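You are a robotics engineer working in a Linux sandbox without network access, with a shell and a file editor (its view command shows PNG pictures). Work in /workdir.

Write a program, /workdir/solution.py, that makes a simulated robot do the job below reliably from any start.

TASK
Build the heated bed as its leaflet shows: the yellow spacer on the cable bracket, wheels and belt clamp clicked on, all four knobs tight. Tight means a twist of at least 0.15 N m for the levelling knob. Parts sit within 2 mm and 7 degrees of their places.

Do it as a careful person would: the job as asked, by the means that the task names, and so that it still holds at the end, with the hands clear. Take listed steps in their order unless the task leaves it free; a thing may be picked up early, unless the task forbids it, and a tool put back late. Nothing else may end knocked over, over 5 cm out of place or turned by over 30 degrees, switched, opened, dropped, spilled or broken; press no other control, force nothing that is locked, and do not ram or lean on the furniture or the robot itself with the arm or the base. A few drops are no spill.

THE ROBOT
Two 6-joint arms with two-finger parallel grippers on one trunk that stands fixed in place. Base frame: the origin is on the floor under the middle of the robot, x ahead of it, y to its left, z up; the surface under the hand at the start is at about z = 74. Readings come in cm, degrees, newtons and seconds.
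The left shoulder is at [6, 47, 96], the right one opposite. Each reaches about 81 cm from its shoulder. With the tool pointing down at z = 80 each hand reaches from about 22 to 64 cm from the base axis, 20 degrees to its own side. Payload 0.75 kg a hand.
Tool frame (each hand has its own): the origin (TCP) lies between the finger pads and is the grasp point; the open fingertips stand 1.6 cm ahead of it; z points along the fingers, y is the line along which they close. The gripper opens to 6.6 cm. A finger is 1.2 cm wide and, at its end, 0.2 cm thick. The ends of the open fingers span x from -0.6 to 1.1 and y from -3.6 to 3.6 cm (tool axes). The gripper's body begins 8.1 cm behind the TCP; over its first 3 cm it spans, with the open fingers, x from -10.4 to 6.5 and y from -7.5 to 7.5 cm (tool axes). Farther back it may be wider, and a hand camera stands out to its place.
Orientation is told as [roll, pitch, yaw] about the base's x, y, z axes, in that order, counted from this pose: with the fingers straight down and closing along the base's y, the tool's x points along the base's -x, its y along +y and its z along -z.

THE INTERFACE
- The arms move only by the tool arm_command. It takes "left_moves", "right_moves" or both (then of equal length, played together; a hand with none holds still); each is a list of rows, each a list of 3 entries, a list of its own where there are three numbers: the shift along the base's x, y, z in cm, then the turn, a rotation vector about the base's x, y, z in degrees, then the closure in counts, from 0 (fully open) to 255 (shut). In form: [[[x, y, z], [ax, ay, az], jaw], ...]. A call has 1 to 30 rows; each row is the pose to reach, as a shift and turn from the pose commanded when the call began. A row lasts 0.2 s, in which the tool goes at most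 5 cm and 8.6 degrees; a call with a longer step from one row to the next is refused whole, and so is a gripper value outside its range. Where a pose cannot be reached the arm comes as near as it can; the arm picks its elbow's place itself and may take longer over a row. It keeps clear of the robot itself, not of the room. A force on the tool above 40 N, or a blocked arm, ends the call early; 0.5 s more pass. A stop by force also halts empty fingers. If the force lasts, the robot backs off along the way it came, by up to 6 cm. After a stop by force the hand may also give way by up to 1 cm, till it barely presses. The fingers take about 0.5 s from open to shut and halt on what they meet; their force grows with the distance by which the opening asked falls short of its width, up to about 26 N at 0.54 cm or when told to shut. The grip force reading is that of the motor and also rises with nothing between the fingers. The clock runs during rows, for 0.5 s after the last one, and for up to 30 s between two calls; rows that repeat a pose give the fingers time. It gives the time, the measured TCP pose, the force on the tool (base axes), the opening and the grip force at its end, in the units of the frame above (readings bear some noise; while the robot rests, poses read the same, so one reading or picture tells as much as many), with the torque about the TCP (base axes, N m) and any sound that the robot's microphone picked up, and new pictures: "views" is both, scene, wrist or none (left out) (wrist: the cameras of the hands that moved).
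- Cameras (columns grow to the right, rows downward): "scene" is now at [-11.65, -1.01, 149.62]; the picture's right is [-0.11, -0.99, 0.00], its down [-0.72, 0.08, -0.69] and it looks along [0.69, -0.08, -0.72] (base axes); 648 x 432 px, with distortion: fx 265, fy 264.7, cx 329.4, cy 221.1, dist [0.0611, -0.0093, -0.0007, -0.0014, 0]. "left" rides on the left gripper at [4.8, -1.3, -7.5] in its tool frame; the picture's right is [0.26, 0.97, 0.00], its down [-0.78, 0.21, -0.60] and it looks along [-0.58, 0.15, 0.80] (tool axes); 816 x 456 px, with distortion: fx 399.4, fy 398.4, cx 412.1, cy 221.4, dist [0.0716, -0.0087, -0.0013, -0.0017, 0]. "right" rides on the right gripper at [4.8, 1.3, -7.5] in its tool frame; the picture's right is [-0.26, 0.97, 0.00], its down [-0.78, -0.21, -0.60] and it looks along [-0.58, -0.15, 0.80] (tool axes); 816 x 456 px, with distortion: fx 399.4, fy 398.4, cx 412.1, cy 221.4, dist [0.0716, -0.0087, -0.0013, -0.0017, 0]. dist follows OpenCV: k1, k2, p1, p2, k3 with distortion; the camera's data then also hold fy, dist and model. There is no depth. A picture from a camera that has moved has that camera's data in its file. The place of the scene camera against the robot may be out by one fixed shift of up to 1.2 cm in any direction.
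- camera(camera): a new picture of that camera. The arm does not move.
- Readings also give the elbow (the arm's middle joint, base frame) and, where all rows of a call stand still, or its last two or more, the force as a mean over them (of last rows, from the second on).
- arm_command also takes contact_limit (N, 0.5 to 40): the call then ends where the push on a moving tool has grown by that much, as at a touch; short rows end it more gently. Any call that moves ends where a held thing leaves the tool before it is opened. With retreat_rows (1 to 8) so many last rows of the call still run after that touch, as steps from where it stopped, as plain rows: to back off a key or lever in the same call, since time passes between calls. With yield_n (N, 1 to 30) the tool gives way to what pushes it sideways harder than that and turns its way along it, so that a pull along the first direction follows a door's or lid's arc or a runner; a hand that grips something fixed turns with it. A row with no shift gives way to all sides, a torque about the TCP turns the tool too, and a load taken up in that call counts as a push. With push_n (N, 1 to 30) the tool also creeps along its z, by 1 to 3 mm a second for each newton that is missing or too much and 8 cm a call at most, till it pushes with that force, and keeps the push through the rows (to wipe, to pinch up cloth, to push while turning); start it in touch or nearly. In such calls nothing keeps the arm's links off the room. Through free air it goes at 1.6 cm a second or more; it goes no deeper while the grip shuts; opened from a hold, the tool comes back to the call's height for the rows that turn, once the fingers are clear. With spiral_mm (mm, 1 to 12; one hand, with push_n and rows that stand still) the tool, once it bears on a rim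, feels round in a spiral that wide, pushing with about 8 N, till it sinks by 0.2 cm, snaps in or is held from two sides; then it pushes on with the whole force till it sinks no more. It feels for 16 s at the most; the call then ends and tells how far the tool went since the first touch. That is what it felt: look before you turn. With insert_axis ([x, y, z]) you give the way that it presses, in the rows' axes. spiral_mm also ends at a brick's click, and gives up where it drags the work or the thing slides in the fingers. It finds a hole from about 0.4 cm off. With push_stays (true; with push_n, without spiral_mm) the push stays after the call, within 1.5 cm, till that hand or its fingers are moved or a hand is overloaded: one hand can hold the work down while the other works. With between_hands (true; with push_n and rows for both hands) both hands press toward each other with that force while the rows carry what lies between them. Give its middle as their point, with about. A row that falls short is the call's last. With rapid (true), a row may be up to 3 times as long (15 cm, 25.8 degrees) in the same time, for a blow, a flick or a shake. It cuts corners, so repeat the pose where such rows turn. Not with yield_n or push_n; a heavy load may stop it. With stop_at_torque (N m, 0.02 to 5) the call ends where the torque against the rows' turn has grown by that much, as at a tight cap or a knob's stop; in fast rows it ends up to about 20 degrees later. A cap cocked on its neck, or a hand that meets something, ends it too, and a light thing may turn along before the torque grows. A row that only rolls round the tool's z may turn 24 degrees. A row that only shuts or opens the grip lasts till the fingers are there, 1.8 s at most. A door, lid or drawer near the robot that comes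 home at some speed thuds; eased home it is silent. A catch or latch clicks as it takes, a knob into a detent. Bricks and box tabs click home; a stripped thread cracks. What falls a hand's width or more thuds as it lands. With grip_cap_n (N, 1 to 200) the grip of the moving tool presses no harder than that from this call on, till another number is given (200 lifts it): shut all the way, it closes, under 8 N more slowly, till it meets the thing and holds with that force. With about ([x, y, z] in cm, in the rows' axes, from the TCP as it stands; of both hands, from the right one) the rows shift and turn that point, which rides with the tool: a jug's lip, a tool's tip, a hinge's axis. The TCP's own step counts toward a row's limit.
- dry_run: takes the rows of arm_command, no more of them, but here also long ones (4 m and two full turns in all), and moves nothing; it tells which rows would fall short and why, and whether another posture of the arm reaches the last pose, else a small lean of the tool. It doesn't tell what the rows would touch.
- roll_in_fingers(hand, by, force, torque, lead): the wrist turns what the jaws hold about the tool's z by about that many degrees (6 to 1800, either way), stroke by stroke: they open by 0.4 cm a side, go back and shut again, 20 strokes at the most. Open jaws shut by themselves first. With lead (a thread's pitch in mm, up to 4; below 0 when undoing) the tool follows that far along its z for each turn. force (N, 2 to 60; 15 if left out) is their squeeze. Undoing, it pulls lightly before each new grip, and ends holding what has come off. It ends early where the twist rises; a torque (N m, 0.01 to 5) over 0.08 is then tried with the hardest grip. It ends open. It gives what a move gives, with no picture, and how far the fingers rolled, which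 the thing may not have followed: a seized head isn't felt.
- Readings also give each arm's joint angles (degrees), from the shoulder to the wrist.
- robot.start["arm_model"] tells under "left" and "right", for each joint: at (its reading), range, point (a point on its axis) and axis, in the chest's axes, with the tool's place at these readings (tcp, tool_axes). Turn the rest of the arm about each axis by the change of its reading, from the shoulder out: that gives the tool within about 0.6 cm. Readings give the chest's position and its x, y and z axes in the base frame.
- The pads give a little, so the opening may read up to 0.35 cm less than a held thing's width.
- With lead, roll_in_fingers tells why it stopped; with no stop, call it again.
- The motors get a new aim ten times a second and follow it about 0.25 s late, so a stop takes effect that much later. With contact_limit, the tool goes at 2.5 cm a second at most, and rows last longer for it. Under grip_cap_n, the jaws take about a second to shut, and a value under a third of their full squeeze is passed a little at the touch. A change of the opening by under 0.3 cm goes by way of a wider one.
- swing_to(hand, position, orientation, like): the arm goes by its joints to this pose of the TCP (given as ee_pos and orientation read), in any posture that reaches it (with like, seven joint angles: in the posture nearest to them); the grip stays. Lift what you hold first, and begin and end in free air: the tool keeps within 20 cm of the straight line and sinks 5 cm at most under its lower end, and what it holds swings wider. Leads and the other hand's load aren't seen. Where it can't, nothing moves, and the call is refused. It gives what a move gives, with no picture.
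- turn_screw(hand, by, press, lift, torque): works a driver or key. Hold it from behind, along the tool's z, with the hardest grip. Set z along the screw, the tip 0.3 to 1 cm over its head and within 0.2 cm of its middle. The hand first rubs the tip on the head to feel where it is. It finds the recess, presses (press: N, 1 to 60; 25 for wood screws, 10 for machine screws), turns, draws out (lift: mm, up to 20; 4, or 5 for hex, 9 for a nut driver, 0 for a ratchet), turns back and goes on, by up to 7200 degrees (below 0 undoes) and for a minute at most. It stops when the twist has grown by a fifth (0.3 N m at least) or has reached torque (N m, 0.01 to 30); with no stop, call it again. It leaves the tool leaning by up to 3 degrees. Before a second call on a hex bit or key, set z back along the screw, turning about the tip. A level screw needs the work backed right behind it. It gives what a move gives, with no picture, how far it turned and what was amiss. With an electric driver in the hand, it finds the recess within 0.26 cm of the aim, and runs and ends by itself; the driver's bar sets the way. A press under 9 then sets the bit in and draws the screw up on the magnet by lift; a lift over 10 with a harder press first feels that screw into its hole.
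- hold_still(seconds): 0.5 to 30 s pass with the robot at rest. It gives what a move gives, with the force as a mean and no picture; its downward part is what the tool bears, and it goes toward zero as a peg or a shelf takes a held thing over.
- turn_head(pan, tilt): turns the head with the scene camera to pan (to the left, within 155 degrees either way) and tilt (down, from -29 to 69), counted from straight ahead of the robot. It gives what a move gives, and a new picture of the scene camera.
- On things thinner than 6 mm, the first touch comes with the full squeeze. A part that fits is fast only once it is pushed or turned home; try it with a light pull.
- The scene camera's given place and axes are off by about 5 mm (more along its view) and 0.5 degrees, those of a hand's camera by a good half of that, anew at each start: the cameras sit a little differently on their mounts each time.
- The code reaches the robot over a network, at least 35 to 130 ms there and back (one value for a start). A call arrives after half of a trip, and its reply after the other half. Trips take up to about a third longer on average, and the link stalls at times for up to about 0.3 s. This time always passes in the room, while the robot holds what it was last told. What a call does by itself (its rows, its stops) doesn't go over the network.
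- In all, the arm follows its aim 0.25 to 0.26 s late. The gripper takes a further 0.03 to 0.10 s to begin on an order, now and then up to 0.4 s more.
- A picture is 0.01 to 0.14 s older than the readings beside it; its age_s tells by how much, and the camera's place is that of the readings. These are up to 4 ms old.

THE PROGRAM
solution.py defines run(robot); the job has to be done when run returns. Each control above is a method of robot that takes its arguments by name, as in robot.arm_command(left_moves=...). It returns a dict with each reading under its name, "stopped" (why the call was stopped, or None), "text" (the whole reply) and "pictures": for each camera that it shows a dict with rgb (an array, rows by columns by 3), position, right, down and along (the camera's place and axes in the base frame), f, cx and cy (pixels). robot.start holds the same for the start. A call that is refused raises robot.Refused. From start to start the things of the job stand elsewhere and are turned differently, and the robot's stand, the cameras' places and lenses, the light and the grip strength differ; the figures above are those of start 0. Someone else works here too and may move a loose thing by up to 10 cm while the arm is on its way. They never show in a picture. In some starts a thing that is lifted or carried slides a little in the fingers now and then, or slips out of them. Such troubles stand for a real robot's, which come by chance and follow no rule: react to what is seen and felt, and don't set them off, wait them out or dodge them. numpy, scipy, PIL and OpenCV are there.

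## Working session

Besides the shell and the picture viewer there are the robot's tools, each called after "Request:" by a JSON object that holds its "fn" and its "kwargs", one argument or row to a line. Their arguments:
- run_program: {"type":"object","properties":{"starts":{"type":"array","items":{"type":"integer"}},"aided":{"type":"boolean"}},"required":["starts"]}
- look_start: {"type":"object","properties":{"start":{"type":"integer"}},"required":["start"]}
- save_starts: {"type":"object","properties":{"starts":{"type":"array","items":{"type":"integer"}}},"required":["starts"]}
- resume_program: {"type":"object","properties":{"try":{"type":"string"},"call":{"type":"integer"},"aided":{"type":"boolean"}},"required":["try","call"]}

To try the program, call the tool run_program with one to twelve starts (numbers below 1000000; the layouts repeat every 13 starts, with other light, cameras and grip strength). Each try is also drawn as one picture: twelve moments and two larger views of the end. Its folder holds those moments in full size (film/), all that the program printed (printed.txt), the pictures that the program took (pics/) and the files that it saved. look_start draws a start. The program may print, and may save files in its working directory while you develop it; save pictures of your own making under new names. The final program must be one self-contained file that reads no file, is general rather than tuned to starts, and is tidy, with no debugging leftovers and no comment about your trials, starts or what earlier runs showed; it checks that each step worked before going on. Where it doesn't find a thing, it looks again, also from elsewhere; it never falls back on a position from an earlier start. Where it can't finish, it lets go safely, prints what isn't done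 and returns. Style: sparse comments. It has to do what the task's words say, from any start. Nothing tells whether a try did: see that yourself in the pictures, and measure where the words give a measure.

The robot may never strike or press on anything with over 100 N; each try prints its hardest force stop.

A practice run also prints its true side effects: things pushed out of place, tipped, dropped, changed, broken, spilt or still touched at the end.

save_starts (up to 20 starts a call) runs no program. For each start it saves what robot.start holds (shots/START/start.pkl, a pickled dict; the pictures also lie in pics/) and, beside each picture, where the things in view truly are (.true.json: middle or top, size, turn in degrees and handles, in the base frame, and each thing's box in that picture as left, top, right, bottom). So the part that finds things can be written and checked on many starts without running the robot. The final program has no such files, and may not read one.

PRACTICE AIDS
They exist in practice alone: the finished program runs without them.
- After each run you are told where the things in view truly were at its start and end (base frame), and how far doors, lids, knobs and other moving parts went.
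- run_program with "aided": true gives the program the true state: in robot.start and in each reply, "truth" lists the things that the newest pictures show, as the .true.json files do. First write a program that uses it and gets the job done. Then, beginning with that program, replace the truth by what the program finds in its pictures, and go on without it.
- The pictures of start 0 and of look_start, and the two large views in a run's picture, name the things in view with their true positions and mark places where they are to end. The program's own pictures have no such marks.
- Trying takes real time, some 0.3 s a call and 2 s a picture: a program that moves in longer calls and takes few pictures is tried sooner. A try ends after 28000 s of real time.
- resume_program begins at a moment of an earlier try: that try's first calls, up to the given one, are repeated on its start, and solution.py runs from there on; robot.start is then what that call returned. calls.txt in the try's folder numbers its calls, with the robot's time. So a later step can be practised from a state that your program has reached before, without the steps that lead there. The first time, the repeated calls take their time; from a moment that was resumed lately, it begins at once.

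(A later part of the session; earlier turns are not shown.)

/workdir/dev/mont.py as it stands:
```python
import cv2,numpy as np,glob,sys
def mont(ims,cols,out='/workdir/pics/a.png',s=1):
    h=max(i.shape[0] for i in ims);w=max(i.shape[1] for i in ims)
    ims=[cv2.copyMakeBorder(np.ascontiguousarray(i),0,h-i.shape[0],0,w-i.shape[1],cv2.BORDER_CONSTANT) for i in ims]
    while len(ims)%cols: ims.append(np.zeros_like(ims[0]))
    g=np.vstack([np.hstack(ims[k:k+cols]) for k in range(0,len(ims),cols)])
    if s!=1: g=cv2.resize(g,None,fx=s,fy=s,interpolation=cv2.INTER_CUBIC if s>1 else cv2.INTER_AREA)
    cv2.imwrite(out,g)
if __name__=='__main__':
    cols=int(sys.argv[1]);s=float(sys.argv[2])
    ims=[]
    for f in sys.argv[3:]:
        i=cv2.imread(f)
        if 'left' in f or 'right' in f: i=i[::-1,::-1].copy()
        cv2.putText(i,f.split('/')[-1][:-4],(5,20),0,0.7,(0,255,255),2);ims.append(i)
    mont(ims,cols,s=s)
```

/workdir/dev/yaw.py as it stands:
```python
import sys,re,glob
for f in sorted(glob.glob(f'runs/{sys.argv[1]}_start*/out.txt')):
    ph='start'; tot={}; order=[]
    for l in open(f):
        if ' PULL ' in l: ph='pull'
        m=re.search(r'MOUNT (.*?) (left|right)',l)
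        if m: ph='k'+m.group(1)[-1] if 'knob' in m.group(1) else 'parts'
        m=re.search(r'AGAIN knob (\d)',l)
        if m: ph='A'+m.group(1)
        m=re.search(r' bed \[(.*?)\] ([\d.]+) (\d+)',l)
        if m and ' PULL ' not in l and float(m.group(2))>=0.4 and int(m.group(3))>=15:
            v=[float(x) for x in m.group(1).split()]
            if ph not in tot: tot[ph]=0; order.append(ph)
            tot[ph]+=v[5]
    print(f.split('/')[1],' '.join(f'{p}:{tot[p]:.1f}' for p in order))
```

Request:
{"fn": "run_program", "kwargs": {
  "starts": [50,51,52,53,54,55,56,57,58,59,60,61]
}}

```text
start 50: the program ran to its end; ended at 1639 s after 884 calls; force stops 0; side effects: none; picture: runs/028_start50/film.png
truly, at the start (base frame, cm): heated bed plate middle [44.0, -4.0, 75.8], turned -90.0 degrees; cable bracket middle [57.5, 16.9, 74.7], turned 57.0 degrees; short bed spacer middle [59.7, -33.7, 74.7], turned -74.0 degrees; tall bed spacer middle [52.9, -29.6, 74.9], turned -2.0 degrees; tall bed spacer middle [59.6, -5.6, 74.9], turned -145.0 degrees; tall bed spacer middle [27.3, -4.7, 74.9], turned 79.0 degrees; bed carriage middle [42.7, 25.3, 76.8], turned -14.0 degrees; rail wheel middle [46.4, -36.0, 74.5], turned -87.0 degrees; rail wheel middle [32.3, -36.2, 74.5], turned -165.0 degrees; rail wheel middle [62.0, -17.2, 74.5], turned 63.0 degrees; rail wheel middle [42.5, -22.2, 74.5], turned -20.0 degrees; belt clamp middle [63.3, -29.0, 74.7], turned 69.0 degrees; levelling knob middle [30.9, -27.2, 74.7], turned 96.0 degrees; levelling knob middle [25.0, -13.1, 74.7], turned 61.0 degrees; levelling knob middle [55.2, -21.7, 74.7], turned 15.0 degrees; levelling knob middle [39.0, -31.3, 74.7], turned -90.0 degrees
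truly, at the end (base frame, cm): heated bed plate middle [39.5, -0.5, 75.8], turned -93.0 degrees; cable bracket middle [50.2, 6.0, 75.0], turned -93.0 degrees; bed carriage middle [39.4, -0.5, 77.1], turned -93.0 degrees; rail wheel middle [43.6, 2.4, 77.7], turned -63.0 degrees; rail wheel middle [35.6, 2.8, 77.7], turned -124.0 degrees; rail wheel middle [35.3, -3.4, 77.7], turned 91.0 degrees; rail wheel middle [43.3, -3.8, 77.7], turned -9.0 degrees; belt clamp middle [39.4, -0.5, 77.2], turned 87.0 degrees; levelling knob middle [31.4, 8.4, 77.2], turned -6.0 degrees; levelling knob middle [48.4, 7.6, 77.2], turned -78.0 degrees; levelling knob middle [47.5, -9.4, 77.2], turned -44.0 degrees; levelling knob middle [30.6, -8.6, 77.2], turned -38.0 degrees; white lead middle [37.4, 55.5, 74.3]; green lead middle [37.4, 44.0, 74.3]; white plug middle [48.3, 53.1, 74.5], turned -90.0 degrees; new hotend middle [15.8, -73.2, 76.4], turned -180.0 degrees
Trouble: the belt clamp is not where it was seen
The bed is built.

start 51: the program ran to its end; ended at 1734 s after 879 calls; force stops 0; side effects: none; picture: runs/028_start51/film.png
truly, at the start (base frame, cm): heated bed plate middle [44.0, 1.0, 75.8], turned -90.0 degrees; cable bracket middle [64.2, 5.3, 74.7], turned -167.0 degrees; short bed spacer middle [65.9, -28.7, 74.7], turned 9.0 degrees; tall bed spacer middle [57.5, -28.2, 74.9], turned 79.0 degrees; tall bed spacer middle [29.8, -29.0, 74.9], turned -164.0 degrees; tall bed spacer middle [36.8, -28.4, 74.9], turned -8.0 degrees; bed carriage middle [39.5, 28.9, 76.6], turned 85.0 degrees; rail wheel middle [64.2, 15.4, 74.5], turned -78.0 degrees; rail wheel middle [63.2, -12.3, 74.5], turned 47.0 degrees; rail wheel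 middle [65.8, -19.7, 74.5], turned 165.0 degrees; rail wheel middle [49.0, -16.9, 74.5], turned -58.0 degrees; belt clamp middle [53.0, -31.0, 74.7], turned -161.0 degrees; levelling knob middle [26.9, -11.7, 74.7], turned -164.0 degrees; levelling knob middle [27.2, 0.7, 74.7], turned -150.0 degrees; levelling knob middle [44.3, -24.9, 74.7], turned 63.0 degrees; levelling knob middle [42.9, -32.8, 74.7], turned -162.0 degrees
truly, at the end (base frame, cm): heated bed plate middle [38.5, 3.0, 75.8], turned -105.0 degrees; cable bracket middle [50.4, 7.2, 75.0], turned -105.0 degrees; bed carriage middle [38.6, 3.0, 77.1], turned 75.0 degrees; rail wheel middle [43.2, 5.0, 77.7], turned -92.0 degrees; rail wheel middle [35.5, 7.1, 77.7], turned 78.0 degrees; rail wheel middle [33.9, 1.1, 77.7], turned -163.0 degrees; rail wheel middle [41.6, -1.0, 77.7], turned -58.0 degrees; belt clamp middle [38.6, 3.0, 77.2], turned -105.0 degrees; levelling knob middle [44.5, -7.4, 77.2], turned 160.0 degrees; levelling knob middle [48.9, 9.0, 77.2], turned 63.0 degrees; levelling knob middle [32.5, 13.5, 77.2], turned -51.0 degrees; levelling knob middle [28.1, -3.0, 77.2], turned 174.0 degrees; green lead middle [37.4, 49.0, 74.3]; white lead middle [37.4, 60.5, 74.3]; new hotend middle [15.8, -68.2, 76.4], turned -180.0 degrees; hotend rest middle [13.0, -67.5, 75.2], turned 180.0 degrees
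The bed is built.

start 52: the program ran to its end; ended at 1526 s after 879 calls; force stops 0; side effects: none; picture: runs/028_start52/film.png
truly, at the start (base frame, cm): heated bed plate middle [36.0, 4.5, 75.8], turned -91.0 degrees; cable bracket middle [53.1, 14.9, 74.7], turned -87.0 degrees; short bed spacer middle [57.4, 9.3, 74.7], turned -109.0 degrees; tall bed spacer middle [60.5, -21.3, 74.9], turned -31.0 degrees; tall bed spacer middle [52.4, 4.3, 74.9], turned 23.0 degrees; tall bed spacer middle [47.5, -18.6, 74.9], turned -135.0 degrees; bed carriage middle [44.9, 32.7, 76.2], turned -95.0 degrees; rail wheel middle [43.4, -12.3, 74.5], turned -124.0 degrees; rail wheel middle [34.3, -12.8, 74.5], turned 86.0 degrees; rail wheel middle [49.9, -24.7, 74.5], turned -108.0 degrees; rail wheel middle [43.2, -26.3, 74.5], turned -156.0 degrees; belt clamp middle [54.5, -28.5, 74.7], turned -38.0 degrees; levelling knob middle [26.0, -23.7, 74.7], turned -173.0 degrees; levelling knob middle [24.5, -33.2, 74.7], turned 155.0 degrees; levelling knob middle [60.3, -7.2, 74.7], turned 77.0 degrees; levelling knob middle [37.8, -37.1, 74.7], turned -100.0 degrees
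truly, at the end (base frame, cm): heated bed plate middle [35.0, 4.7, 75.8], turned -98.0 degrees; cable bracket middle [46.3, 10.2, 75.0], turned -98.0 degrees; bed carriage middle [35.0, 4.8, 77.1], turned -98.0 degrees; rail wheel middle [31.5, 8.4, 77.7], turned -117.0 degrees; rail wheel middle [30.6, 2.3, 77.7], turned 92.0 degrees; rail wheel middle [39.4, 7.3, 77.7], turned 94.0 degrees; rail wheel middle [38.5, 1.1, 77.7], turned -133.0 degrees; belt clamp middle [35.0, 4.8, 77.2], turned -98.0 degrees; levelling knob middle [42.3, -4.9, 77.2], turned 124.0 degrees; levelling knob middle [25.4, -2.5, 77.2], turned -148.0 degrees; levelling knob middle [27.8, 14.3, 77.2], turned 70.0 degrees; levelling knob middle [44.6, 11.9, 77.2], turned 155.0 degrees; green lead middle [32.4, 49.0, 74.3]; white lead middle [32.4, 60.5, 74.3]; green plug middle [43.3, 51.4, 74.5], turned -90.0 degrees; green plug middle [43.3, 46.6, 74.5], turned -90.0 degrees
The bed is built.

start 53: the program ran to its end; ended at 1651 s after 860 calls; force stops 0; side effects: none; picture: runs/028_start53/film.png
truly, at the start (base frame, cm): heated bed plate middle [39.9, -0.9, 75.8], turned -92.0 degrees; cable bracket middle [59.4, 18.6, 74.7], turned -22.0 degrees; short bed spacer middle [62.6, -17.3, 74.7], turned -178.0 degrees; tall bed spacer middle [60.8, -12.6, 74.9], turned 35.0 degrees; tall bed spacer middle [49.2, -20.9, 74.9], turned -75.0 degrees; tall bed spacer middle [49.9, -28.2, 74.9], turned 167.0 degrees; bed carriage middle [41.4, 27.9, 76.4], turned 77.0 degrees; rail wheel middle [23.7, -4.6, 74.5], turned -8.0 degrees; rail wheel middle [41.2, -29.0, 74.5], turned 65.0 degrees; rail wheel middle [63.5, -23.9, 74.5], turned -21.0 degrees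; rail wheel middle [45.6, -34.4, 74.5], turned 99.0 degrees; belt clamp middle [37.6, -22.2, 74.7], turned -159.0 degrees; levelling knob middle [23.8, -19.3, 74.7], turned -105.0 degrees; levelling knob middle [25.8, -28.9, 74.7], turned -66.0 degrees; levelling knob middle [34.4, -34.0, 74.7], turned -98.0 degrees; levelling knob middle [57.0, -25.6, 74.7], turned -58.0 degrees
truly, at the end (base frame, cm): heated bed plate middle [39.5, -0.7, 75.8], turned -96.0 degrees; cable bracket middle [50.6, 5.2, 75.0], turned -96.0 degrees; bed carriage middle [39.5, -0.6, 77.1], turned -96.0 degrees; rail wheel middle [43.8, 2.1, 77.7], turned -28.0 degrees; rail wheel middle [43.2, -4.1, 77.7], turned 76.0 degrees; rail wheel middle [35.2, -3.3, 77.7], turned 19.0 degrees; rail wheel middle [35.8, 2.9, 77.7], turned 139.0 degrees; belt clamp middle [39.5, -0.6, 77.2], turned 84.0 degrees; levelling knob middle [48.8, 6.9, 77.2], turned 133.0 degrees; levelling knob middle [47.2, -10.0, 77.2], turned -115.0 degrees; levelling knob middle [31.9, 8.6, 77.2], turned 172.0 degrees; levelling knob middle [30.3, -8.3, 77.2], turned -16.0 degrees; green lead middle [32.4, 49.0, 74.3]; white lead middle [32.4, 60.5, 74.3]; green plug middle [43.3, 51.4, 74.5], turned -90.0 degrees; green plug middle [43.3, 46.6, 74.5], turned -90.0 degrees
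Trouble: the yellow spacer is not where it was seen
The bed is built.

start 54: the program ran to its end; ended at 2359 s after 1310 calls; force stops 0; side effects: none; picture: runs/028_start54/film.png
truly, at the start (base frame, cm): heated bed plate middle [42.4, 3.1, 75.8], turned -97.0 degrees; cable bracket middle [60.1, 13.2, 74.7], turned -170.0 degrees; short bed spacer middle [35.5, -25.7, 74.7], turned 27.0 degrees; tall bed spacer middle [61.5, -21.0, 74.9], turned 123.0 degrees; tall bed spacer middle [48.7, -15.7, 74.9], turned -102.0 degrees; tall bed spacer middle [62.2, -15.5, 74.9], turned 62.0 degrees; bed carriage middle [45.9, 28.8, 75.0], turned -178.0 degrees; rail wheel middle [57.0, -19.4, 74.5], turned 29.0 degrees; rail wheel middle [25.2, -22.7, 74.5], turned 127.0 degrees; rail wheel middle [60.1, -9.7, 74.5], turned 78.0 degrees; rail wheel middle [49.6, -32.3, 74.5], turned -29.0 degrees; belt clamp middle [59.6, 4.4, 74.7], turned -49.0 degrees; levelling knob middle [36.6, -32.6, 74.7], turned 60.0 degrees; levelling knob middle [41.0, -17.1, 74.7], turned 95.0 degrees; levelling knob middle [48.9, -23.0, 74.7], turned 60.0 degrees; levelling knob middle [71.0, -23.2, 74.7], turned 169.0 degrees
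truly, at the end (base frame, cm): heated bed plate middle [37.3, -0.5, 75.8], turned -98.0 degrees; cable bracket middle [48.6, 5.0, 75.0], turned -98.0 degrees; bed carriage middle [37.3, -0.5, 77.1], turned 81.0 degrees; rail wheel middle [41.7, 2.0, 77.7], turned 50.0 degrees; rail wheel middle [40.8, -4.1, 77.7], turned 119.0 degrees; rail wheel middle [33.8, 3.2, 77.7], turned 113.0 degrees; rail wheel middle [32.9, -3.0, 77.7], turned 23.0 degrees; belt clamp middle [37.3, -0.5, 77.2], turned -98.0 degrees; levelling knob middle [27.7, -7.7, 77.2], turned 63.0 degrees; levelling knob middle [47.0, 6.7, 77.2], turned -83.0 degrees; levelling knob middle [44.5, -10.1, 77.2], turned -58.0 degrees; levelling knob middle [71.0, -23.2, 74.7], turned 169.0 degrees; green lead middle [37.4, 49.0, 74.3]; white lead middle [37.4, 60.5, 74.3]; new hotend middle [15.8, -68.2, 76.4], turned -180.0 degrees; hotend rest middle [13.0, -67.5, 75.2], turned 180.0 degrees
Trouble: no knob was found
Trouble: no knob was found
Trouble: no knob was found
Trouble: no knob was found
Trouble: no knob was found
Trouble: no knob was found
Trouble: no knob was found
Trouble: no knob was found
Not done: knob 4

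start 55: the program ran to its end; ended at 1889 s after 947 calls; force stops 0; side effects: none; picture: runs/028_start55/film.png
truly, at the start (base frame, cm): heated bed plate middle [45.4, 5.2, 75.8], turned -83.0 degrees; cable bracket middle [54.0, 30.9, 74.7], turned 91.0 degrees; short bed spacer middle [55.6, -35.4, 74.7], turned 107.0 degrees; tall bed spacer middle [56.9, -23.8, 74.9], turned -48.0 degrees; tall bed spacer middle [39.8, -33.3, 74.9], turned -142.0 degrees; tall bed spacer middle [62.0, 0.8, 74.9], turned 118.0 degrees; bed carriage middle [40.8, 34.3, 76.5], turned 120.0 degrees; rail wheel middle [67.4, -21.2, 74.5], turned -56.0 degrees; rail wheel middle [50.9, -31.3, 74.5], turned -98.0 degrees; rail wheel middle [62.9, -18.9, 74.5], turned 169.0 degrees; rail wheel middle [27.3, -14.6, 74.5], turned 165.0 degrees; belt clamp middle [52.0, -25.5, 74.7], turned 51.0 degrees; levelling knob middle [49.3, -17.1, 74.7], turned 146.0 degrees; levelling knob middle [27.4, -31.4, 74.7], turned 168.0 degrees; levelling knob middle [45.2, -25.9, 74.7], turned 102.0 degrees; levelling knob middle [36.2, -26.5, 74.7], turned -103.0 degrees
truly, at the end (base frame, cm): heated bed plate middle [37.0, -0.7, 75.8], turned -92.0 degrees; cable bracket middle [47.7, 5.8, 75.0], turned -92.0 degrees; bed carriage middle [37.0, -0.7, 77.1], turned 88.0 degrees; rail wheel middle [33.2, 2.5, 77.7], turned -74.0 degrees; rail wheel middle [40.9, -4.0, 77.7], turned -70.0 degrees; rail wheel middle [32.9, -3.7, 77.7], turned 77.0 degrees; rail wheel middle [41.1, 2.2, 77.7], turned 148.0 degrees; belt clamp middle [37.0, -0.7, 77.2], turned 88.0 degrees; levelling knob middle [45.8, 7.4, 77.2], turned 14.0 degrees; levelling knob middle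 [28.9, 8.1, 77.2], turned 51.0 degrees; levelling knob middle [28.1, -8.8, 77.2], turned 95.0 degrees; levelling knob middle [45.1, -9.6, 77.2], turned -132.0 degrees; green lead middle [37.4, 49.0, 74.3]; white lead middle [37.4, 60.5, 74.3]; new hotend middle [15.8, -68.2, 76.4], turned -180.0 degrees; hotend rest middle [13.0, -67.5, 75.2], turned -180.0 degrees
The bed is built.

start 56: the program ran to its end; ended at 1764 s after 912 calls; force stops 0; side effects: none; picture: runs/028_start56/film.png
truly, at the start (base frame, cm): heated bed plate middle [40.0, 5.0, 75.8], turned -87.0 degrees; cable bracket middle [57.8, 25.9, 74.7], turned -100.0 degrees; short bed spacer middle [59.3, -18.8, 74.7], turned -122.0 degrees; tall bed spacer middle [57.1, -0.1, 74.9], turned -177.0 degrees; tall bed spacer middle [60.6, -24.1, 74.9], turned 1.0 degrees; tall bed spacer middle [31.3, -30.8, 74.9], turned 91.0 degrees; bed carriage middle [51.8, 29.9, 75.9], turned 96.0 degrees; rail wheel middle [51.5, -26.4, 74.5], turned -92.0 degrees; rail wheel middle [30.4, -26.1, 74.5], turned 99.0 degrees; rail wheel middle [30.2, -17.8, 74.5], turned 9.0 degrees; rail wheel middle [32.2, -11.8, 74.5], turned -177.0 degrees; belt clamp middle [36.4, -31.0, 74.7], turned 96.0 degrees; levelling knob middle [59.9, -12.7, 74.7], turned 52.0 degrees; levelling knob middle [41.7, -21.9, 74.7], turned 46.0 degrees; levelling knob middle [46.4, -13.5, 74.7], turned -65.0 degrees; levelling knob middle [44.3, -30.2, 74.7], turned 67.0 degrees
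truly, at the end (base frame, cm): heated bed plate middle [38.6, 2.5, 75.8], turned -95.0 degrees; cable bracket middle [49.6, 8.6, 75.0], turned -95.0 degrees; bed carriage middle [38.6, 2.5, 77.1], turned 85.0 degrees; rail wheel middle [42.9, 5.3, 77.7], turned -68.0 degrees; rail wheel middle [42.4, -0.9, 77.7], turned 109.0 degrees; rail wheel middle [34.4, -0.2, 77.7], turned 4.0 degrees; rail wheel middle [34.9, 5.9, 77.7], turned 163.0 degrees; belt clamp middle [38.6, 2.5, 77.2], turned -94.0 degrees; levelling knob middle [30.9, 11.7, 77.2], turned -70.0 degrees; levelling knob middle [47.8, 10.2, 77.2], turned -70.0 degrees; levelling knob middle [46.4, -6.7, 77.2], turned -115.0 degrees; levelling knob middle [29.4, -5.3, 77.2], turned 66.0 degrees; green lead middle [37.4, 49.0, 74.3]; white lead middle [37.4, 60.5, 74.3]; new hotend middle [15.8, -68.2, 76.4], turned -180.0 degrees; hotend rest middle [13.0, -67.5, 75.2], turned 180.0 degrees
The bed is built.

start 57: the program ran to its end; ended at 1632 s after 818 calls; force stops 0; side effects: none; picture: runs/028_start57/film.png
truly, at the start (base frame, cm): heated bed plate middle [38.3, 0.8, 75.8], turned -171.0 degrees; cable bracket middle [62.1, 22.4, 74.7], turned 107.0 degrees; short bed spacer middle [61.7, -14.6, 74.7], turned -88.0 degrees; tall bed spacer middle [62.2, -11.0, 74.9], turned -180.0 degrees; tall bed spacer middle [33.6, -16.7, 74.9], turned 140.0 degrees; tall bed spacer middle [52.4, -31.6, 74.9], turned -112.0 degrees; bed carriage middle [43.8, 29.8, 76.7], turned 115.0 degrees; rail wheel middle [61.9, 6.3, 74.5], turned 65.0 degrees; rail wheel middle [42.3, -33.7, 74.5], turned 127.0 degrees; rail wheel middle [45.4, -17.3, 74.5], turned 143.0 degrees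; rail wheel middle [46.6, -23.9, 74.5], turned 13.0 degrees; belt clamp middle [37.0, -38.7, 74.7], turned 48.0 degrees; levelling knob middle [56.9, -4.9, 74.7], turned -121.0 degrees; levelling knob middle [29.5, -33.0, 74.7], turned -118.0 degrees; levelling knob middle [55.9, -20.0, 74.7], turned -70.0 degrees; levelling knob middle [35.0, -21.9, 74.7], turned 179.0 degrees
truly, at the end (base frame, cm): heated bed plate middle [37.0, -1.0, 75.8], turned -175.0 degrees; cable bracket middle [45.0, -10.7, 75.0], turned -174.0 degrees; tall bed spacer middle [27.7, 6.7, 75.2], turned -175.0 degrees; bed carriage middle [37.0, -1.0, 77.1], turned -175.0 degrees; rail wheel middle [33.6, 2.7, 77.7], turned 41.0 degrees; rail wheel middle [34.3, -5.3, 77.7], turned 161.0 degrees; rail wheel middle [39.7, 3.3, 77.7], turned 162.0 degrees; rail wheel middle [40.5, -4.7, 77.7], turned 34.0 degrees; belt clamp middle [37.0, -1.0, 77.2], turned -175.0 degrees; levelling knob middle [29.4, -10.3, 77.2], turned -152.0 degrees; levelling knob middle [44.7, 8.2, 77.2], turned -151.0 degrees; levelling knob middle [27.8, 6.6, 77.2], turned 19.0 degrees; levelling knob middle [46.3, -8.7, 77.2], turned 109.0 degrees; white lead middle [37.4, 55.5, 74.3]; green lead middle [37.4, 44.0, 74.3]; white plug middle [48.3, 53.1, 74.5], turned -90.0 degrees
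The bed is built.

start 58: the program ran to its end; ended at 2078 s after 1055 calls; force stops 0; side effects: none; picture: runs/028_start58/film.png
truly, at the start (base frame, cm): heated bed plate middle [44.0, 1.0, 75.8], turned -90.0 degrees; cable bracket middle [60.2, 23.2, 74.7], turned -141.0 degrees; short bed spacer middle [39.6, -28.9, 74.7], turned 141.0 degrees; tall bed spacer middle [33.3, -28.2, 74.9], turned 142.0 degrees; tall bed spacer middle [44.4, -25.9, 74.9], turned 87.0 degrees; tall bed spacer middle [28.7, -27.0, 74.9], turned 10.0 degrees; bed carriage middle [39.4, 30.4, 76.5], turned -136.0 degrees; rail wheel middle [58.1, -25.4, 74.5], turned 156.0 degrees; rail wheel middle [59.7, -20.8, 74.5], turned -33.0 degrees; rail wheel middle [27.3, -5.8, 74.5], turned 72.0 degrees; rail wheel middle [46.4, -14.5, 74.5], turned 108.0 degrees; belt clamp middle [62.4, 15.5, 74.7], turned -73.0 degrees; levelling knob middle [30.5, -19.0, 74.7], turned -102.0 degrees; levelling knob middle [39.9, -18.0, 74.7], turned 55.0 degrees; levelling knob middle [27.2, 5.5, 74.7], turned -129.0 degrees; levelling knob middle [60.9, -10.1, 74.7], turned 148.0 degrees
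truly, at the end (base frame, cm): heated bed plate middle [40.4, 3.1, 75.8], turned -114.0 degrees; cable bracket middle [52.7, 5.3, 75.0], turned -114.0 degrees; bed carriage middle [40.3, 3.1, 77.1], turned 66.0 degrees; rail wheel middle [35.4, 1.9, 77.7], turned -88.0 degrees; rail wheel middle [37.9, 7.6, 77.7], turned 4.0 degrees; rail wheel middle [42.7, -1.3, 77.7], turned 44.0 degrees; rail wheel middle [45.2, 4.3, 77.7], turned 174.0 degrees; belt clamp middle [40.3, 3.1, 77.2], turned -114.0 degrees; levelling knob middle [29.2, -1.1, 77.2], turned -136.0 degrees; levelling knob middle [44.7, -8.1, 77.2], turned -1.0 degrees; levelling knob middle [51.6, 7.4, 77.2], turned 144.0 degrees; levelling knob middle [36.1, 14.4, 77.2], turned 58.0 degrees; green lead middle [37.4, 49.0, 74.3]; white lead middle [37.4, 60.5, 74.3]; new hotend middle [15.8, -68.2, 76.4], turned -180.0 degrees; hotend rest middle [13.0, -67.5, 75.2], turned 180.0 degrees
Trouble: the left arm stopped: stopped in row 3 (left hand): the held thing left the tool; the commanded pose is now the measured one
Trouble: the right arm stopped: stopped in row 2 (right hand): the held thing left the tool; the commanded pose is now the measured one
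Trouble: the left arm stopped: stopped in row 3 (left hand): the held thing left the tool; the commanded pose is now the measured one
The bed is built.

start 59: the program ran to its end; ended at 1719 s after 909 calls; force stops 0; side effects: none; picture: runs/028_start59/film.png
truly, at the start (base frame, cm): heated bed plate middle [44.0, -9.0, 75.8], turned -90.0 degrees; cable bracket middle [62.4, 6.7, 74.7], turned -19.0 degrees; short bed spacer middle [63.2, -20.9, 74.7], turned -103.0 degrees; tall bed spacer middle [64.5, -30.3, 74.9], turned 61.0 degrees; tall bed spacer middle [49.2, -40.1, 74.9], turned 157.0 degrees; tall bed spacer middle [60.4, -3.8, 74.9], turned 147.0 degrees; bed carriage middle [55.1, 19.3, 76.5], turned 26.0 degrees; rail wheel middle [66.3, -14.3, 74.5], turned 71.0 degrees; rail wheel middle [65.1, -39.4, 74.5], turned 164.0 degrees; rail wheel middle [49.6, -24.5, 74.5], turned 103.0 degrees; rail wheel middle [42.2, -35.9, 74.5], turned -150.0 degrees; belt clamp middle [56.1, -37.0, 74.7], turned 145.0 degrees; levelling knob middle [27.7, -25.2, 74.7], turned 98.0 degrees; levelling knob middle [38.4, -27.1, 74.7], turned -76.0 degrees; levelling knob middle [55.7, -28.3, 74.7], turned -159.0 degrees; levelling knob middle [33.0, -40.7, 74.7], turned 58.0 degrees
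truly, at the end (base frame, cm): heated bed plate middle [35.7, -1.6, 75.8], turned -93.0 degrees; cable bracket middle [46.5, 4.8, 75.0], turned -93.0 degrees; bed carriage middle [35.7, -1.6, 77.1], turned -93.0 degrees; rail wheel middle [31.6, -4.4, 77.7], turned 94.0 degrees; rail wheel middle [31.9, 1.8, 77.7], turned -155.0 degrees; rail wheel middle [39.6, -4.9, 77.7], turned 114.0 degrees; rail wheel middle [39.9, 1.3, 77.7], turned -108.0 degrees; belt clamp middle [35.7, -1.6, 77.2], turned 87.0 degrees; levelling knob middle [44.7, 6.4, 77.2], turned -49.0 degrees; levelling knob middle [43.8, -10.5, 77.2], turned -101.0 degrees; levelling knob middle [26.8, -9.7, 77.2], turned -140.0 degrees; levelling knob middle [27.7, 7.3, 77.2], turned 78.0 degrees; white lead middle [37.4, 50.5, 74.3]; green lead middle [37.4, 39.0, 74.3]; white plug middle [48.3, 52.9, 74.5], turned -90.0 degrees; white plug middle [48.3, 48.1, 74.5], turned -90.0 degrees
Trouble: the fingers missed the bracket
The bed is built.

start 60: the program ran to its end; ended at 2002 s after 1040 calls; force stops 0; side effects: none; picture: runs/028_start60/film.png
truly, at the start (base frame, cm): heated bed plate middle [44.0, 1.0, 75.8], turned -90.0 degrees; cable bracket middle [64.5, 30.6, 74.7], turned -28.0 degrees; short bed spacer middle [37.0, -33.3, 74.7], turned 147.0 degrees; tall bed spacer middle [43.2, -19.9, 74.9], turned -126.0 degrees; tall bed spacer middle [55.3, -24.0, 74.9], turned 125.0 degrees; tall bed spacer middle [50.6, -30.1, 74.9], turned 58.0 degrees; bed carriage middle [39.0, 29.7, 76.8], turned -159.0 degrees; rail wheel middle [56.2, -15.4, 74.5], turned -76.0 degrees; rail wheel middle [63.6, 4.7, 74.5], turned 14.0 degrees; rail wheel middle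 [51.0, -16.2, 74.5], turned -31.0 degrees; rail wheel middle [59.4, -7.8, 74.5], turned 67.0 degrees; belt clamp middle [64.2, -28.0, 74.7], turned 24.0 degrees; levelling knob middle [28.1, -11.3, 74.7], turned -84.0 degrees; levelling knob middle [42.7, -25.8, 74.7], turned -93.0 degrees; levelling knob middle [31.2, -23.1, 74.7], turned -114.0 degrees; levelling knob middle [28.8, -31.6, 74.7], turned 54.0 degrees
truly, at the end (base frame, cm): heated bed plate middle [39.6, 4.2, 75.8], turned -113.0 degrees; cable bracket middle [51.9, 6.6, 75.0], turned -113.0 degrees; bed carriage middle [39.7, 4.3, 77.1], turned 67.0 degrees; rail wheel middle [44.6, 5.5, 77.7], turned 6.0 degrees; rail wheel middle [37.2, 8.7, 77.7], turned -115.0 degrees; rail wheel middle [42.2, -0.2, 77.7], turned -24.0 degrees; rail wheel middle [34.8, 3.0, 77.7], turned 89.0 degrees; belt clamp middle [39.7, 4.3, 77.2], turned 66.0 degrees; levelling knob middle [50.8, 8.7, 77.2], turned 82.0 degrees; levelling knob middle [35.1, 15.4, 77.2], turned -70.0 degrees; levelling knob middle [28.5, -0.3, 77.2], turned -166.0 degrees; levelling knob middle [44.1, -6.9, 77.2], turned 0.0 degrees; green lead middle [37.4, 49.0, 74.3]; white lead middle [37.4, 60.5, 74.3]; new hotend middle [15.8, -68.2, 76.4], turned -180.0 degrees; green plug middle [48.3, 51.4, 74.5], turned -90.0 degrees
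Trouble: the left arm stopped: stopped in row 1 (left hand): the held thing left the tool; the commanded pose is now the measured one
The bed is built.

start 61: the program ran to its end; ended at 1585 s after 1061 calls; force stops 0; side effects: none; picture: runs/028_start61/film.png
truly, at the start (base frame, cm): heated bed plate middle [39.0, -4.0, 75.8], turned -90.0 degrees; cable bracket middle [57.9, 15.4, 74.7], turned 124.0 degrees; short bed spacer middle [22.3, -37.9, 74.7], turned 143.0 degrees; tall bed spacer middle [60.4, -20.1, 74.9], turned 19.0 degrees; tall bed spacer middle [36.4, -29.5, 74.9], turned 8.0 degrees; tall bed spacer middle [55.3, -27.2, 74.9], turned 63.0 degrees; bed carriage middle [39.4, 24.1, 76.4], turned 83.0 degrees; rail wheel middle [58.9, -32.1, 74.5], turned -84.0 degrees; rail wheel middle [35.5, -20.5, 74.5], turned -138.0 degrees; rail wheel middle [55.7, -2.8, 74.5], turned 38.0 degrees; rail wheel middle [54.9, -8.3, 74.5], turned 57.0 degrees; belt clamp middle [52.7, -21.1, 74.7], turned -73.0 degrees; levelling knob middle [22.7, -14.8, 74.7], turned -172.0 degrees; levelling knob middle [44.5, -31.2, 74.7], turned -172.0 degrees; levelling knob middle [27.9, -31.4, 74.7], turned -50.0 degrees; levelling knob middle [43.3, -21.5, 74.7], turned 165.0 degrees
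truly, at the end (base frame, cm): heated bed plate middle [36.3, -2.9, 75.8], turned -88.0 degrees; cable bracket middle [46.4, 4.5, 75.0], turned -88.0 degrees; bed carriage middle [36.3, -2.9, 77.1], turned 92.0 degrees; rail wheel middle [40.4, -5.9, 77.7], turned -67.0 degrees; rail wheel middle [40.1, 0.3, 77.7], turned -120.0 degrees; rail wheel middle [32.4, -6.2, 77.7], turned 58.0 degrees; rail wheel middle [32.2, 0.0, 77.7], turned 73.0 degrees; belt clamp middle [36.3, -2.9, 77.2], turned -88.0 degrees; levelling knob middle [28.1, -11.7, 77.2], turned -120.0 degrees; levelling knob middle [45.1, -11.1, 77.2], turned -180.0 degrees; levelling knob middle [27.5, 5.2, 77.2], turned -29.0 degrees; levelling knob middle [44.5, 5.9, 77.2], turned 47.0 degrees; white lead middle [32.4, 55.5, 74.3]; green lead middle [32.4, 44.0, 74.3]; white plug middle [43.3, 53.1, 74.5], turned -90.0 degrees; green plug middle [43.3, 46.4, 74.5], turned -90.0 degrees
The bed is built.
```

```bash
cd /workdir; python3 dev/yaw.py 028; grep -h PULL runs/028_start{51,58,60}/out.txt | cut -c1-200; grep -h SURVEY runs/028_start54/out.txt | cut -c1-330 | head -3; grep -B4 TROUBLE runs/028_start{58,60,59}/out.txt -h | cut -c1-150 | sed 's/  */ /g'
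```

```text
028_start50 pull:-0.2 parts:0.2 k1:0.1 k2:-1.9 k4:0.0 k3:0.7 A1:-0.9 A2:-0.0 A3:-0.9 A4:-0.2
028_start51 pull:1.2 parts:0.1 k2:-1.2 k1:0.2 k3:-1.2 k4:-0.5 A1:-0.8 A2:-0.3 A3:-1.4 A4:-0.2
028_start52 parts:-0.2 k2:-1.3 k1:-0.4 k3:-1.3 k4:-1.3 A1:-2.2 A2:-0.7 A3:0.2 A4:-0.4
028_start53 parts:0.3 k1:-0.2 k2:-0.9 k4:-0.8 k3:-0.9 A1:-0.4 A2:0.4 A3:-0.2 A4:-0.8
028_start54 pull:0.0 parts:0.5 k1:-0.1 k2:-2.7 k3:0.5
028_start55 pull:2.1 parts:0.3 k2:-6.6 k1:-0.5 k3:0.5 k4:3.7 A1:-1.9 A2:0.1 A3:-1.1 A4:-0.9
028_start56 pull:0.1 parts:0.5 k2:-0.6 k1:-0.3 k3:-1.2 k4:-3.1 A1:-0.1 A2:-0.0 A3:-0.2 A4:-1.0
028_start57 parts:0.0 k1:-2.7 k4:0.8 k3:1.2 k2:-0.3 A1:0.1 A2:-0.3 A3:-1.8 A4:-0.2
028_start58 pull:0.2 parts:0.1 k1:-2.5 k2:-2.5 k3:-3.4 k4:-6.3 A1:0.2 A2:-0.2 A3:0.0 A4:-0.5
028_start59 pull:0.0 parts:0.1 k1:0.2 k2:-0.1 k4:0.8 k3:-0.6 A1:-2.3 A2:0.1 A3:-0.6 A4:-0.6
028_start60 pull:0.4 parts:-0.1 k1:-0.6 k2:-1.0 k3:-3.4 k4:-6.4 A1:-2.3 A2:-0.1 A3:-0.0 A4:-0.5
028_start61 pull:-0.6 parts:0.4 k1:-0.4 k2:-1.6 k4:1.5 k3:-0.1 A1:0.0 A2:-0.1 A3:-0.0 A4:-0.1
[60] PULL right 10 [52.8  -6.83] [-6.5  0.5] 5.7 ['knob'] bed [44.21  1.57] -89.4 t 136.4
[82] PULL right 10 [52.8  -6.83] [-6.5  0.5] 3.2 [] bed [44.21  1.57] -89.4 t 168.1
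[60] PULL right 10 [52.07 -7.44] [-5.5  0.5] 7.4 ['wheel', 'knob'] bed [43.6  1.1] -90.2 t 132.2
[81] PULL right 10 [52.07 -7.44] [-5.5  0.5] 4.9 ['knob'] bed [43.6  1.1] -90.2 t 163.6
[124] PULL right 10 [52.07 -7.45] [-5.5  0.5] 5.4 ['knob'] bed [43.61  1.09] -90.3 t 241.2
[148] PULL right 10 [52.07 -7.45] [-5.5  0.5] 2.6 [] bed [43.61  1.09] -90.3 t 279.8
[60] PULL right 10 [52.11 -7.51] [-5.5  0.5] 4.9 ['knob'] bed [43.62  1.  ] -90.1 t 128.6
[81] PULL right 10 [52.11 -7.51] [-5.5  0.5] 2.4 [] bed [43.62  1.  ] -90.1 t 157.8
[113] SURVEY car[46.1 28.6] bra[60.2 12.9] yel[ 35.7 -25.8] ora[ 62.4 -15.7] ora[ 61.6 -21.2] ora[ 48.9 -16. ] whe[ 57.1 -19.5] whe[ 25.3 -22.9] whe[ 60.2 -10. ] whe[ 49.8 -32.5] bel[59.9  4. ] kno[ 41.2 -17.3] kno[ 49.2 -23.2] kno[ 36.7 -32.8] missing ['knob']
[827] SURVEY  missing ['knob']
[907] SURVEY  missing ['knob']
[91] land [ 0.21 -0.41 -0.09 -0.41 -0.08 0.05] 2.4 [ 0. -0.38 0.59 0. 0.43 0. ]
[92] land [-0.01 -0.08 -0.06 -0.11 0.02 0.05] 0.6 [ 0. -0.11 0.1 0. 0.11 0. ]
[93] gripped 4.46 tips [ 0.01 -0.15 -0.06]
[94] STOPPED arm_command stopped in row 3 (left hand): the held thing left the tool; the commanded pose is now the measured one
[94] TROUBLE the left arm stopped: stopped in row 3 (left hand): the held thing left the tool; the commanded pose is now the measured one t 182.8
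--
[416] land [ 0.31 -0.02 0.39 0.05 -0.45 -0.13] 3.0 [0. 0.26 0.27 0.35 0.08 0. ]
[417] land [ 0.09 0.02 -0.03 0.16 0.21 -0.22] 0.5 [ 0. -0.1 0.15 0. 0.1 0. ]
[418] gripped 2.18 tips [ 0.17 0.11 -0.02]
[421] STOPPED arm_command stopped in row 2 (right hand): the held thing left the tool; the commanded pose is now the measured one
[421] TROUBLE the right arm stopped: stopped in row 2 (right hand): the held thing left the tool; the commanded pose is now the measured one t 786.4
--
[874] land [-0. -0.2 -0. -0.12 0.36 0.1 ] 1.0 [ 0. -0.12 0.25 0. 0.07 0. ]
[875] land [-0.02 -0.07 0.13 -0.12 0.36 0.1 ] 1.0 [ 0. 0.13 0.05 0. -0.1 0. ]
[876] gripped 4.48 tips [ 0.04 -0.22 0.12]
[877] STOPPED arm_command stopped in row 3 (left hand): the held thing left the tool; the commanded pose is now the measured one
[877] TROUBLE the left arm stopped: stopped in row 3 (left hand): the held thing left the tool; the commanded pose is now the measured one t 1733.0
--
[154] track yellow spacer [ 0.01 0.03 0.3 -0.54 -0.19 0.02] 0.9 69
[155] land [-0.13 -0.1 0.02 0.29 0.35 -0.29] 0.9 [ 0. -0.03 0.1 -0.4 -0.09 0. ]
[156] gripped 1.48 tips [-0.14 -0.14 0.01]
[158] STOPPED arm_command stopped in row 1 (left hand): the held thing left the tool; the commanded pose is now the measured one
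[158] TROUBLE the left arm stopped: stopped in row 1 (left hand): the held thing left the tool; the commanded pose is now the measured one t 303.8
--
[149] land [-0.13 -0.57 0.04 -0.14 -0.01 -0.3 ] 2.9 [-0.39 -0.21 0.36 -0.08 0.32 -0.03]
[150] land [ 0.58 -0.06 0.95 -0.28 -0.81 0.22] 7.0 [ 0. 0.29 0.76 0.94 -0.04 0. ]
[151] land [ 0.08 0.02 -0. -0.54 0.55 0.4 ] 0.6 [ 0. -0.12 0.24 0. -0.11 0. ]
[152] gripped 0.0 tips [ 0.31 -0.18 0.25]
[152] TROUBLE the fingers missed the bracket t 264.9
```

View /workdir/runs/028_start54/p002_scene.png

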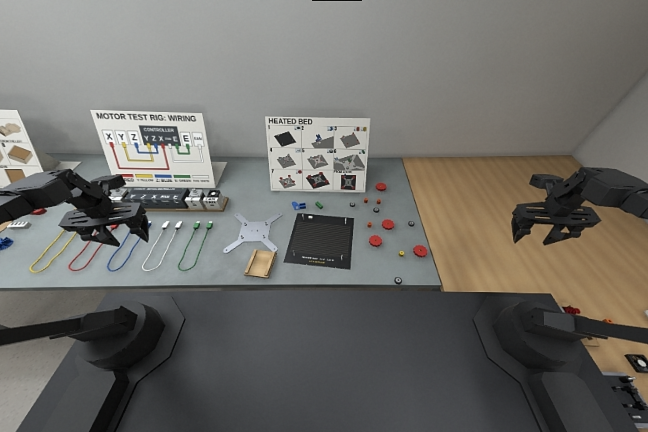

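```bash
cd /workdir/dev; cat dv.py; cat replay.py; cat mock.py | head -60
```

```text
"dev helpers: loads src/*.py into this namespace"
import glob,pickle,json,sys,os,time
for _f in sorted(glob.glob('/workdir/src/s*.py')): exec(compile(open(_f).read(),_f,'exec'))
from mont import mont
def say(*a): pass
np.set_printoptions(suppress=True,precision=3,linewidth=180)
def rpy2R(a): return Rotation.from_euler('xyz',a,degrees=True).as_matrix()@TOOL_DOWN
def pics_of(run):
    run=run if run.startswith('/') else glob.glob(f'/workdir/runs/{run}')[0]
    out=[];last={}
    for i,e in enumerate(pickle.load(open(run+'/log.pkl','rb'))):
        last={**last,**e['r']};e['r']=last
        for c,p in e['pics'].items():
            f=f'{run}/p{i:03d}_{c}.png'
            if not os.path.exists(f): continue
            d=dict(i=i,cam=c,file=f,meta=p,r=e['r'],e=e)
            if c!='scene' and c+'_ee_pos' in e['r']:
                d['side']=1 if c=='right' else -1;d['tool']=pose(e['r'][c+'_ee_pos'],rpy2R(e['r'][c+'_orientation']));d['width']=e['r'][c+'_width']
            out.append(d)
    return out
def picture(d): return dict(d['meta'],rgb=cv2.imread(d['file'])[:,:,::-1].copy())
def truth(start):
    seen={}
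    for c in ['scene','left','right']:
        for t in json.load(open(f'/workdir/shots/{start}/pics/000_{c}.true.json'))['things']: seen[(t['name'],tuple(t['centre']))]=t
    return list(seen.values())
def draw(view,items,zoom=1,crop=None,gamma=0.7,flip=True,others=(),label=''):
    im=(255*view.rgb[:,:,::-1]**gamma).astype(np.uint8)
    E=[edges_in(view,s,T,others) for s,T in items]
    x0=y0=0
    if crop is not None:
        if isinstance(crop,int):
            c=np.vstack([e[2] for e in E]) if sum(len(e[2]) for e in E) else np.array([[400,200]]);c=(c.min(0)+c.max(0))/2;crop=(int(c[0]-crop/2),int(c[1]-crop/2),crop,crop)
        x0,y0,w,h=crop;im=cv2.copyMakeBorder(im,600,600,600,600,cv2.BORDER_CONSTANT)[y0+600:y0+600+h,x0+600:x0+600+w]
    im=cv2.resize(im,None,fx=zoom,fy=zoom,interpolation=cv2.INTER_CUBIC)
    for e,col in zip(E,itertools.cycle([(0,255,0),(255,0,255),(0,255,255),(255,255,0)])):
        for p,n in zip(e[2],e[3]):
            q=(p-[x0,y0]+.5)*zoom-.5;t=n[::-1]*[1,-1]*1.5
            cv2.line(im,tuple(np.rint((q-t)*16).astype(int)),tuple(np.rint((q+t)*16).astype(int)),col,1,cv2.LINE_AA,4)
    im=im[::-1,::-1].copy() if flip else im
    if label: cv2.putText(im,label,(3,14),0,0.45,(0,255,255),1,cv2.LINE_AA)
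    return im

def lview(d):
    "view of a picture logged with its calibrated camera"
    e=d['e']
    return View(picture(d),e['camera'],[(finger_shape(d.get('width',6.6)),e['tool'],0.12)] if 'tool' in e else [])
def crop(v,p,half=60,zoom=4,gamma=0.7,flip=True):
    c=v.project(np.array(p,float));return draw(v,[],zoom,(int(c[0]-half),int(c[1]-half),2*half,2*half),gamma,flip)
def sheet(ims,cols,name='/workdir/pics/a.png'):
    h=max(i.shape[0] for i in ims);w=max(i.shape[1] for i in ims);rows=-(-len(ims)//cols);S=np.zeros((rows*h,cols*w,3),np.uint8)
    for k,i in enumerate(ims): S[k//cols*h:k//cols*h+i.shape[0],k%cols*w:k%cols*w+i.shape[1]]=i
    cv2.imwrite(name,S);print('wrote',name,S.shape)
def mask_of(v,z=30):
    u,w=np.meshgrid(np.arange(v.size[0]),np.arange(v.size[1]));p=np.c_[(np.c_[u.ravel(),w.ravel()]-v.K[:2,2])/v.K[[0,1],[0,1]],np.ones(u.size)]*z
    return v.shows(apply(v.camera,p)).reshape(u.shape)
def outline(im,m,col=(0,0,255),flip=True):
    m=m[::-1,::-1] if flip else m
    cv2.drawContours(im,cv2.findContours(np.ascontiguousarray(m).astype(np.uint8),cv2.RETR_LIST,cv2.CHAIN_APPROX_NONE)[0],-1,col,1);return im
def shown(d,zoom=1,box=None,gamma=.7,last=4):
    "a logged picture with the fits that were made in it"
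    v=View(picture(d));im=(255*v.rgb[:,:,::-1]**gamma).astype(np.uint8);x0=y0=0
    if box: x0,y0,w,h=box;x0,y0=816-x0-w,456-y0-h;im=im[y0:y0+h,x0:x0+w]
    im=cv2.resize(im,None,fx=zoom,fy=zoom,interpolation=cv2.INTER_CUBIC if zoom>1 else cv2.INTER_AREA);F=d['e'].get('fits',[])[-last:]
    for f,col in zip(F,itertools.cycle([(0,255,0),(255,0,255),(0,255,255),(255,255,0)])):
        for p,n in zip(f[3],f[4]):
            q=(p-[x0,y0]+.5)*zoom-.5;t=n[::-1]*[1,-1]*1.5
            cv2.line(im,tuple(np.rint((q-t)*16).astype(int)),tuple(np.rint((q+t)*16).astype(int)),col,1,cv2.LINE_AA,4)
    if d['cam']!='scene': im=im[::-1,::-1].copy()
    cv2.putText(im,f"{d['i']+1} {d['cam'][0]} "+' '.join(f'{f[1]:.2f}/{f[2]}' for f in F),(3,14),0,0.45,(0,255,255),1,cv2.LINE_AA);return im
"Replays a logged try offline up to call n; returns the Job."
from dv import *
class Stop(BaseException): pass
class Fake:
    class Refused(Exception): pass
    def __init__(s,run,n):
        s.dir=f'/workdir/runs/{run}';s.L=pickle.load(open(s.dir+'/log.pkl','rb'));s.k=0;s.n=n
        S=int(run.split('start')[1]);f=s.dir+'/start.pkl';s.start=pickle.load(open(f if os.path.exists(f) else f'/workdir/shots/{S}/start.pkl','rb'))
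    def __getattr__(s,name):
        def f(**kw):
            if s.k>=s.n: raise Stop
            e=s.L[s.k];assert e['name']==name,(s.k,e['name'],name);s.k+=1
            return {**e['r'],'pictures':{c:{**p,'rgb':cv2.imread(f'{s.dir}/p{s.k-1:03d}_{c}.png')[:,:,::-1]} for c,p in e['pics'].items()}}
        return f
def replay(run,n,cls=None):
    job=(cls or Job)(Fake(run,n))
    try: job.build()
    except Stop: pass
    return job
def chart_image(job):
    c=job.chart;im=(sample(c.view.rgb,c.view.project(map_points(74.)))[...,::-1]*255).astype(np.uint8).copy()
    im[c.bare>0]=im[c.bare>0]*.6+np.array([0,100,0]);m=c.low>c.bare;im[m]=im[m]*.6+np.array([0,100,100]);m=c.heights>0;im[m]=im[m]*.6+np.array([0,0,100])
    h=relief(job.things());im[h>0]=np.clip((h[h>0]-73.5)*55,0,255)[:,None]*[1,.6,.3]
    return im[::-1,::-1].copy()[30:370,30:590].copy()
from dv import *
exec(open('h2.py').read())
OUT=[]
def say(*a): pass
class Mock(Job):
    def cleared(s,arm,tool): return True
    def pick(s,g): g.arm.load,g.arm.held,g.arm.pinch=g.thing,inv(g.hold),g.pinch;s.g=g
    def put(s,arm,place,skew=0):
        t=arm.load;OUT.append(f'aside {t.kind.name[:4]} {arm.name[0]}{s.g.lean}/{skew}/{t.kind.pinches.index(s.g.pinch)} {t.middle[:2].round()}->{place[:3,3].round(1)}');t.T=place;arm.load=None;s.trail.append(copy.copy(t))
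    def mount(s,g,seat):
        OUT.append(f'{seat.kind.name[:2]}:{g.arm.name[0]}{g.lean}c{g.cost:.0f}');s.loose.remove(g.thing);seat.part=g.thing;seat.fast=True;s.bed.shape=s.bed.shape.joined(g.thing.shape,seat.T)
    def pull_bed(s):
        cost,g,shift,swept,in_way=s.plan_pull()
        if in_way:
            if not s.move_aside(in_way[:1],grown(swept,3.0)) and not s.move_aside(in_way[:1],swept): raise Trouble('in way')
            return
        x,y,yaw=trailed(s.bed.T,(inv(s.bed.T)@g.thing.T)[:2,3],shift[None])[0];OUT.append(f'pull {g.arm.name[0]}{g.lean} {shift} -> {x:.1f},{y:.1f},{yaw-yaw_of(s.bed.T):.0f}');s.bed.T=flat(x,y,74,yaw)
    def find_bed(s): pass
    def survey(s): pass
def make(S):
    class R: start=pickle.load(open(f'/workdir/shots/{S}/start.pkl','rb'))
    job=Mock(R());job.trail=[]
    P=pics_of(f'023_start{S}');v=View(picture(P[0]));f=plate_in_scene(v);p=[t for t in truth(S) if 'plate' in t['name']][0]
    job.bed=Thing(None,flat(*p['centre'][:2],74,p['yaw']),PLATE);f=fit(v,PLATE,f.T,belief([3,3,.01],[.01,.01,3]),job.bed.T@flat(0,0,0,yaw_of(f.T)-p['yaw']),spans=(6,5,4,4))
    v.camera=shifted(v.camera,job.bed.T[:3,3]-f.T[:3,3]);from_truth(job,truth(S),[0,0]);job.chart=Chart(v,job.bed);job.chart.explain(job.things());return job
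if __name__=='__main__':
  for S in map(int,sys.argv[1:]):
    job=make(S);OUT.clear();t0=time.time()
    try:
        for k in range(34):
            if all(s.fast for s in job.seats): break
            job.advance()
    except Trouble as e: OUT.append('TROUBLE '+str(e))
    print(S,f'{time.time()-t0:.0f}s',' | '.join(OUT),flush=True)
```

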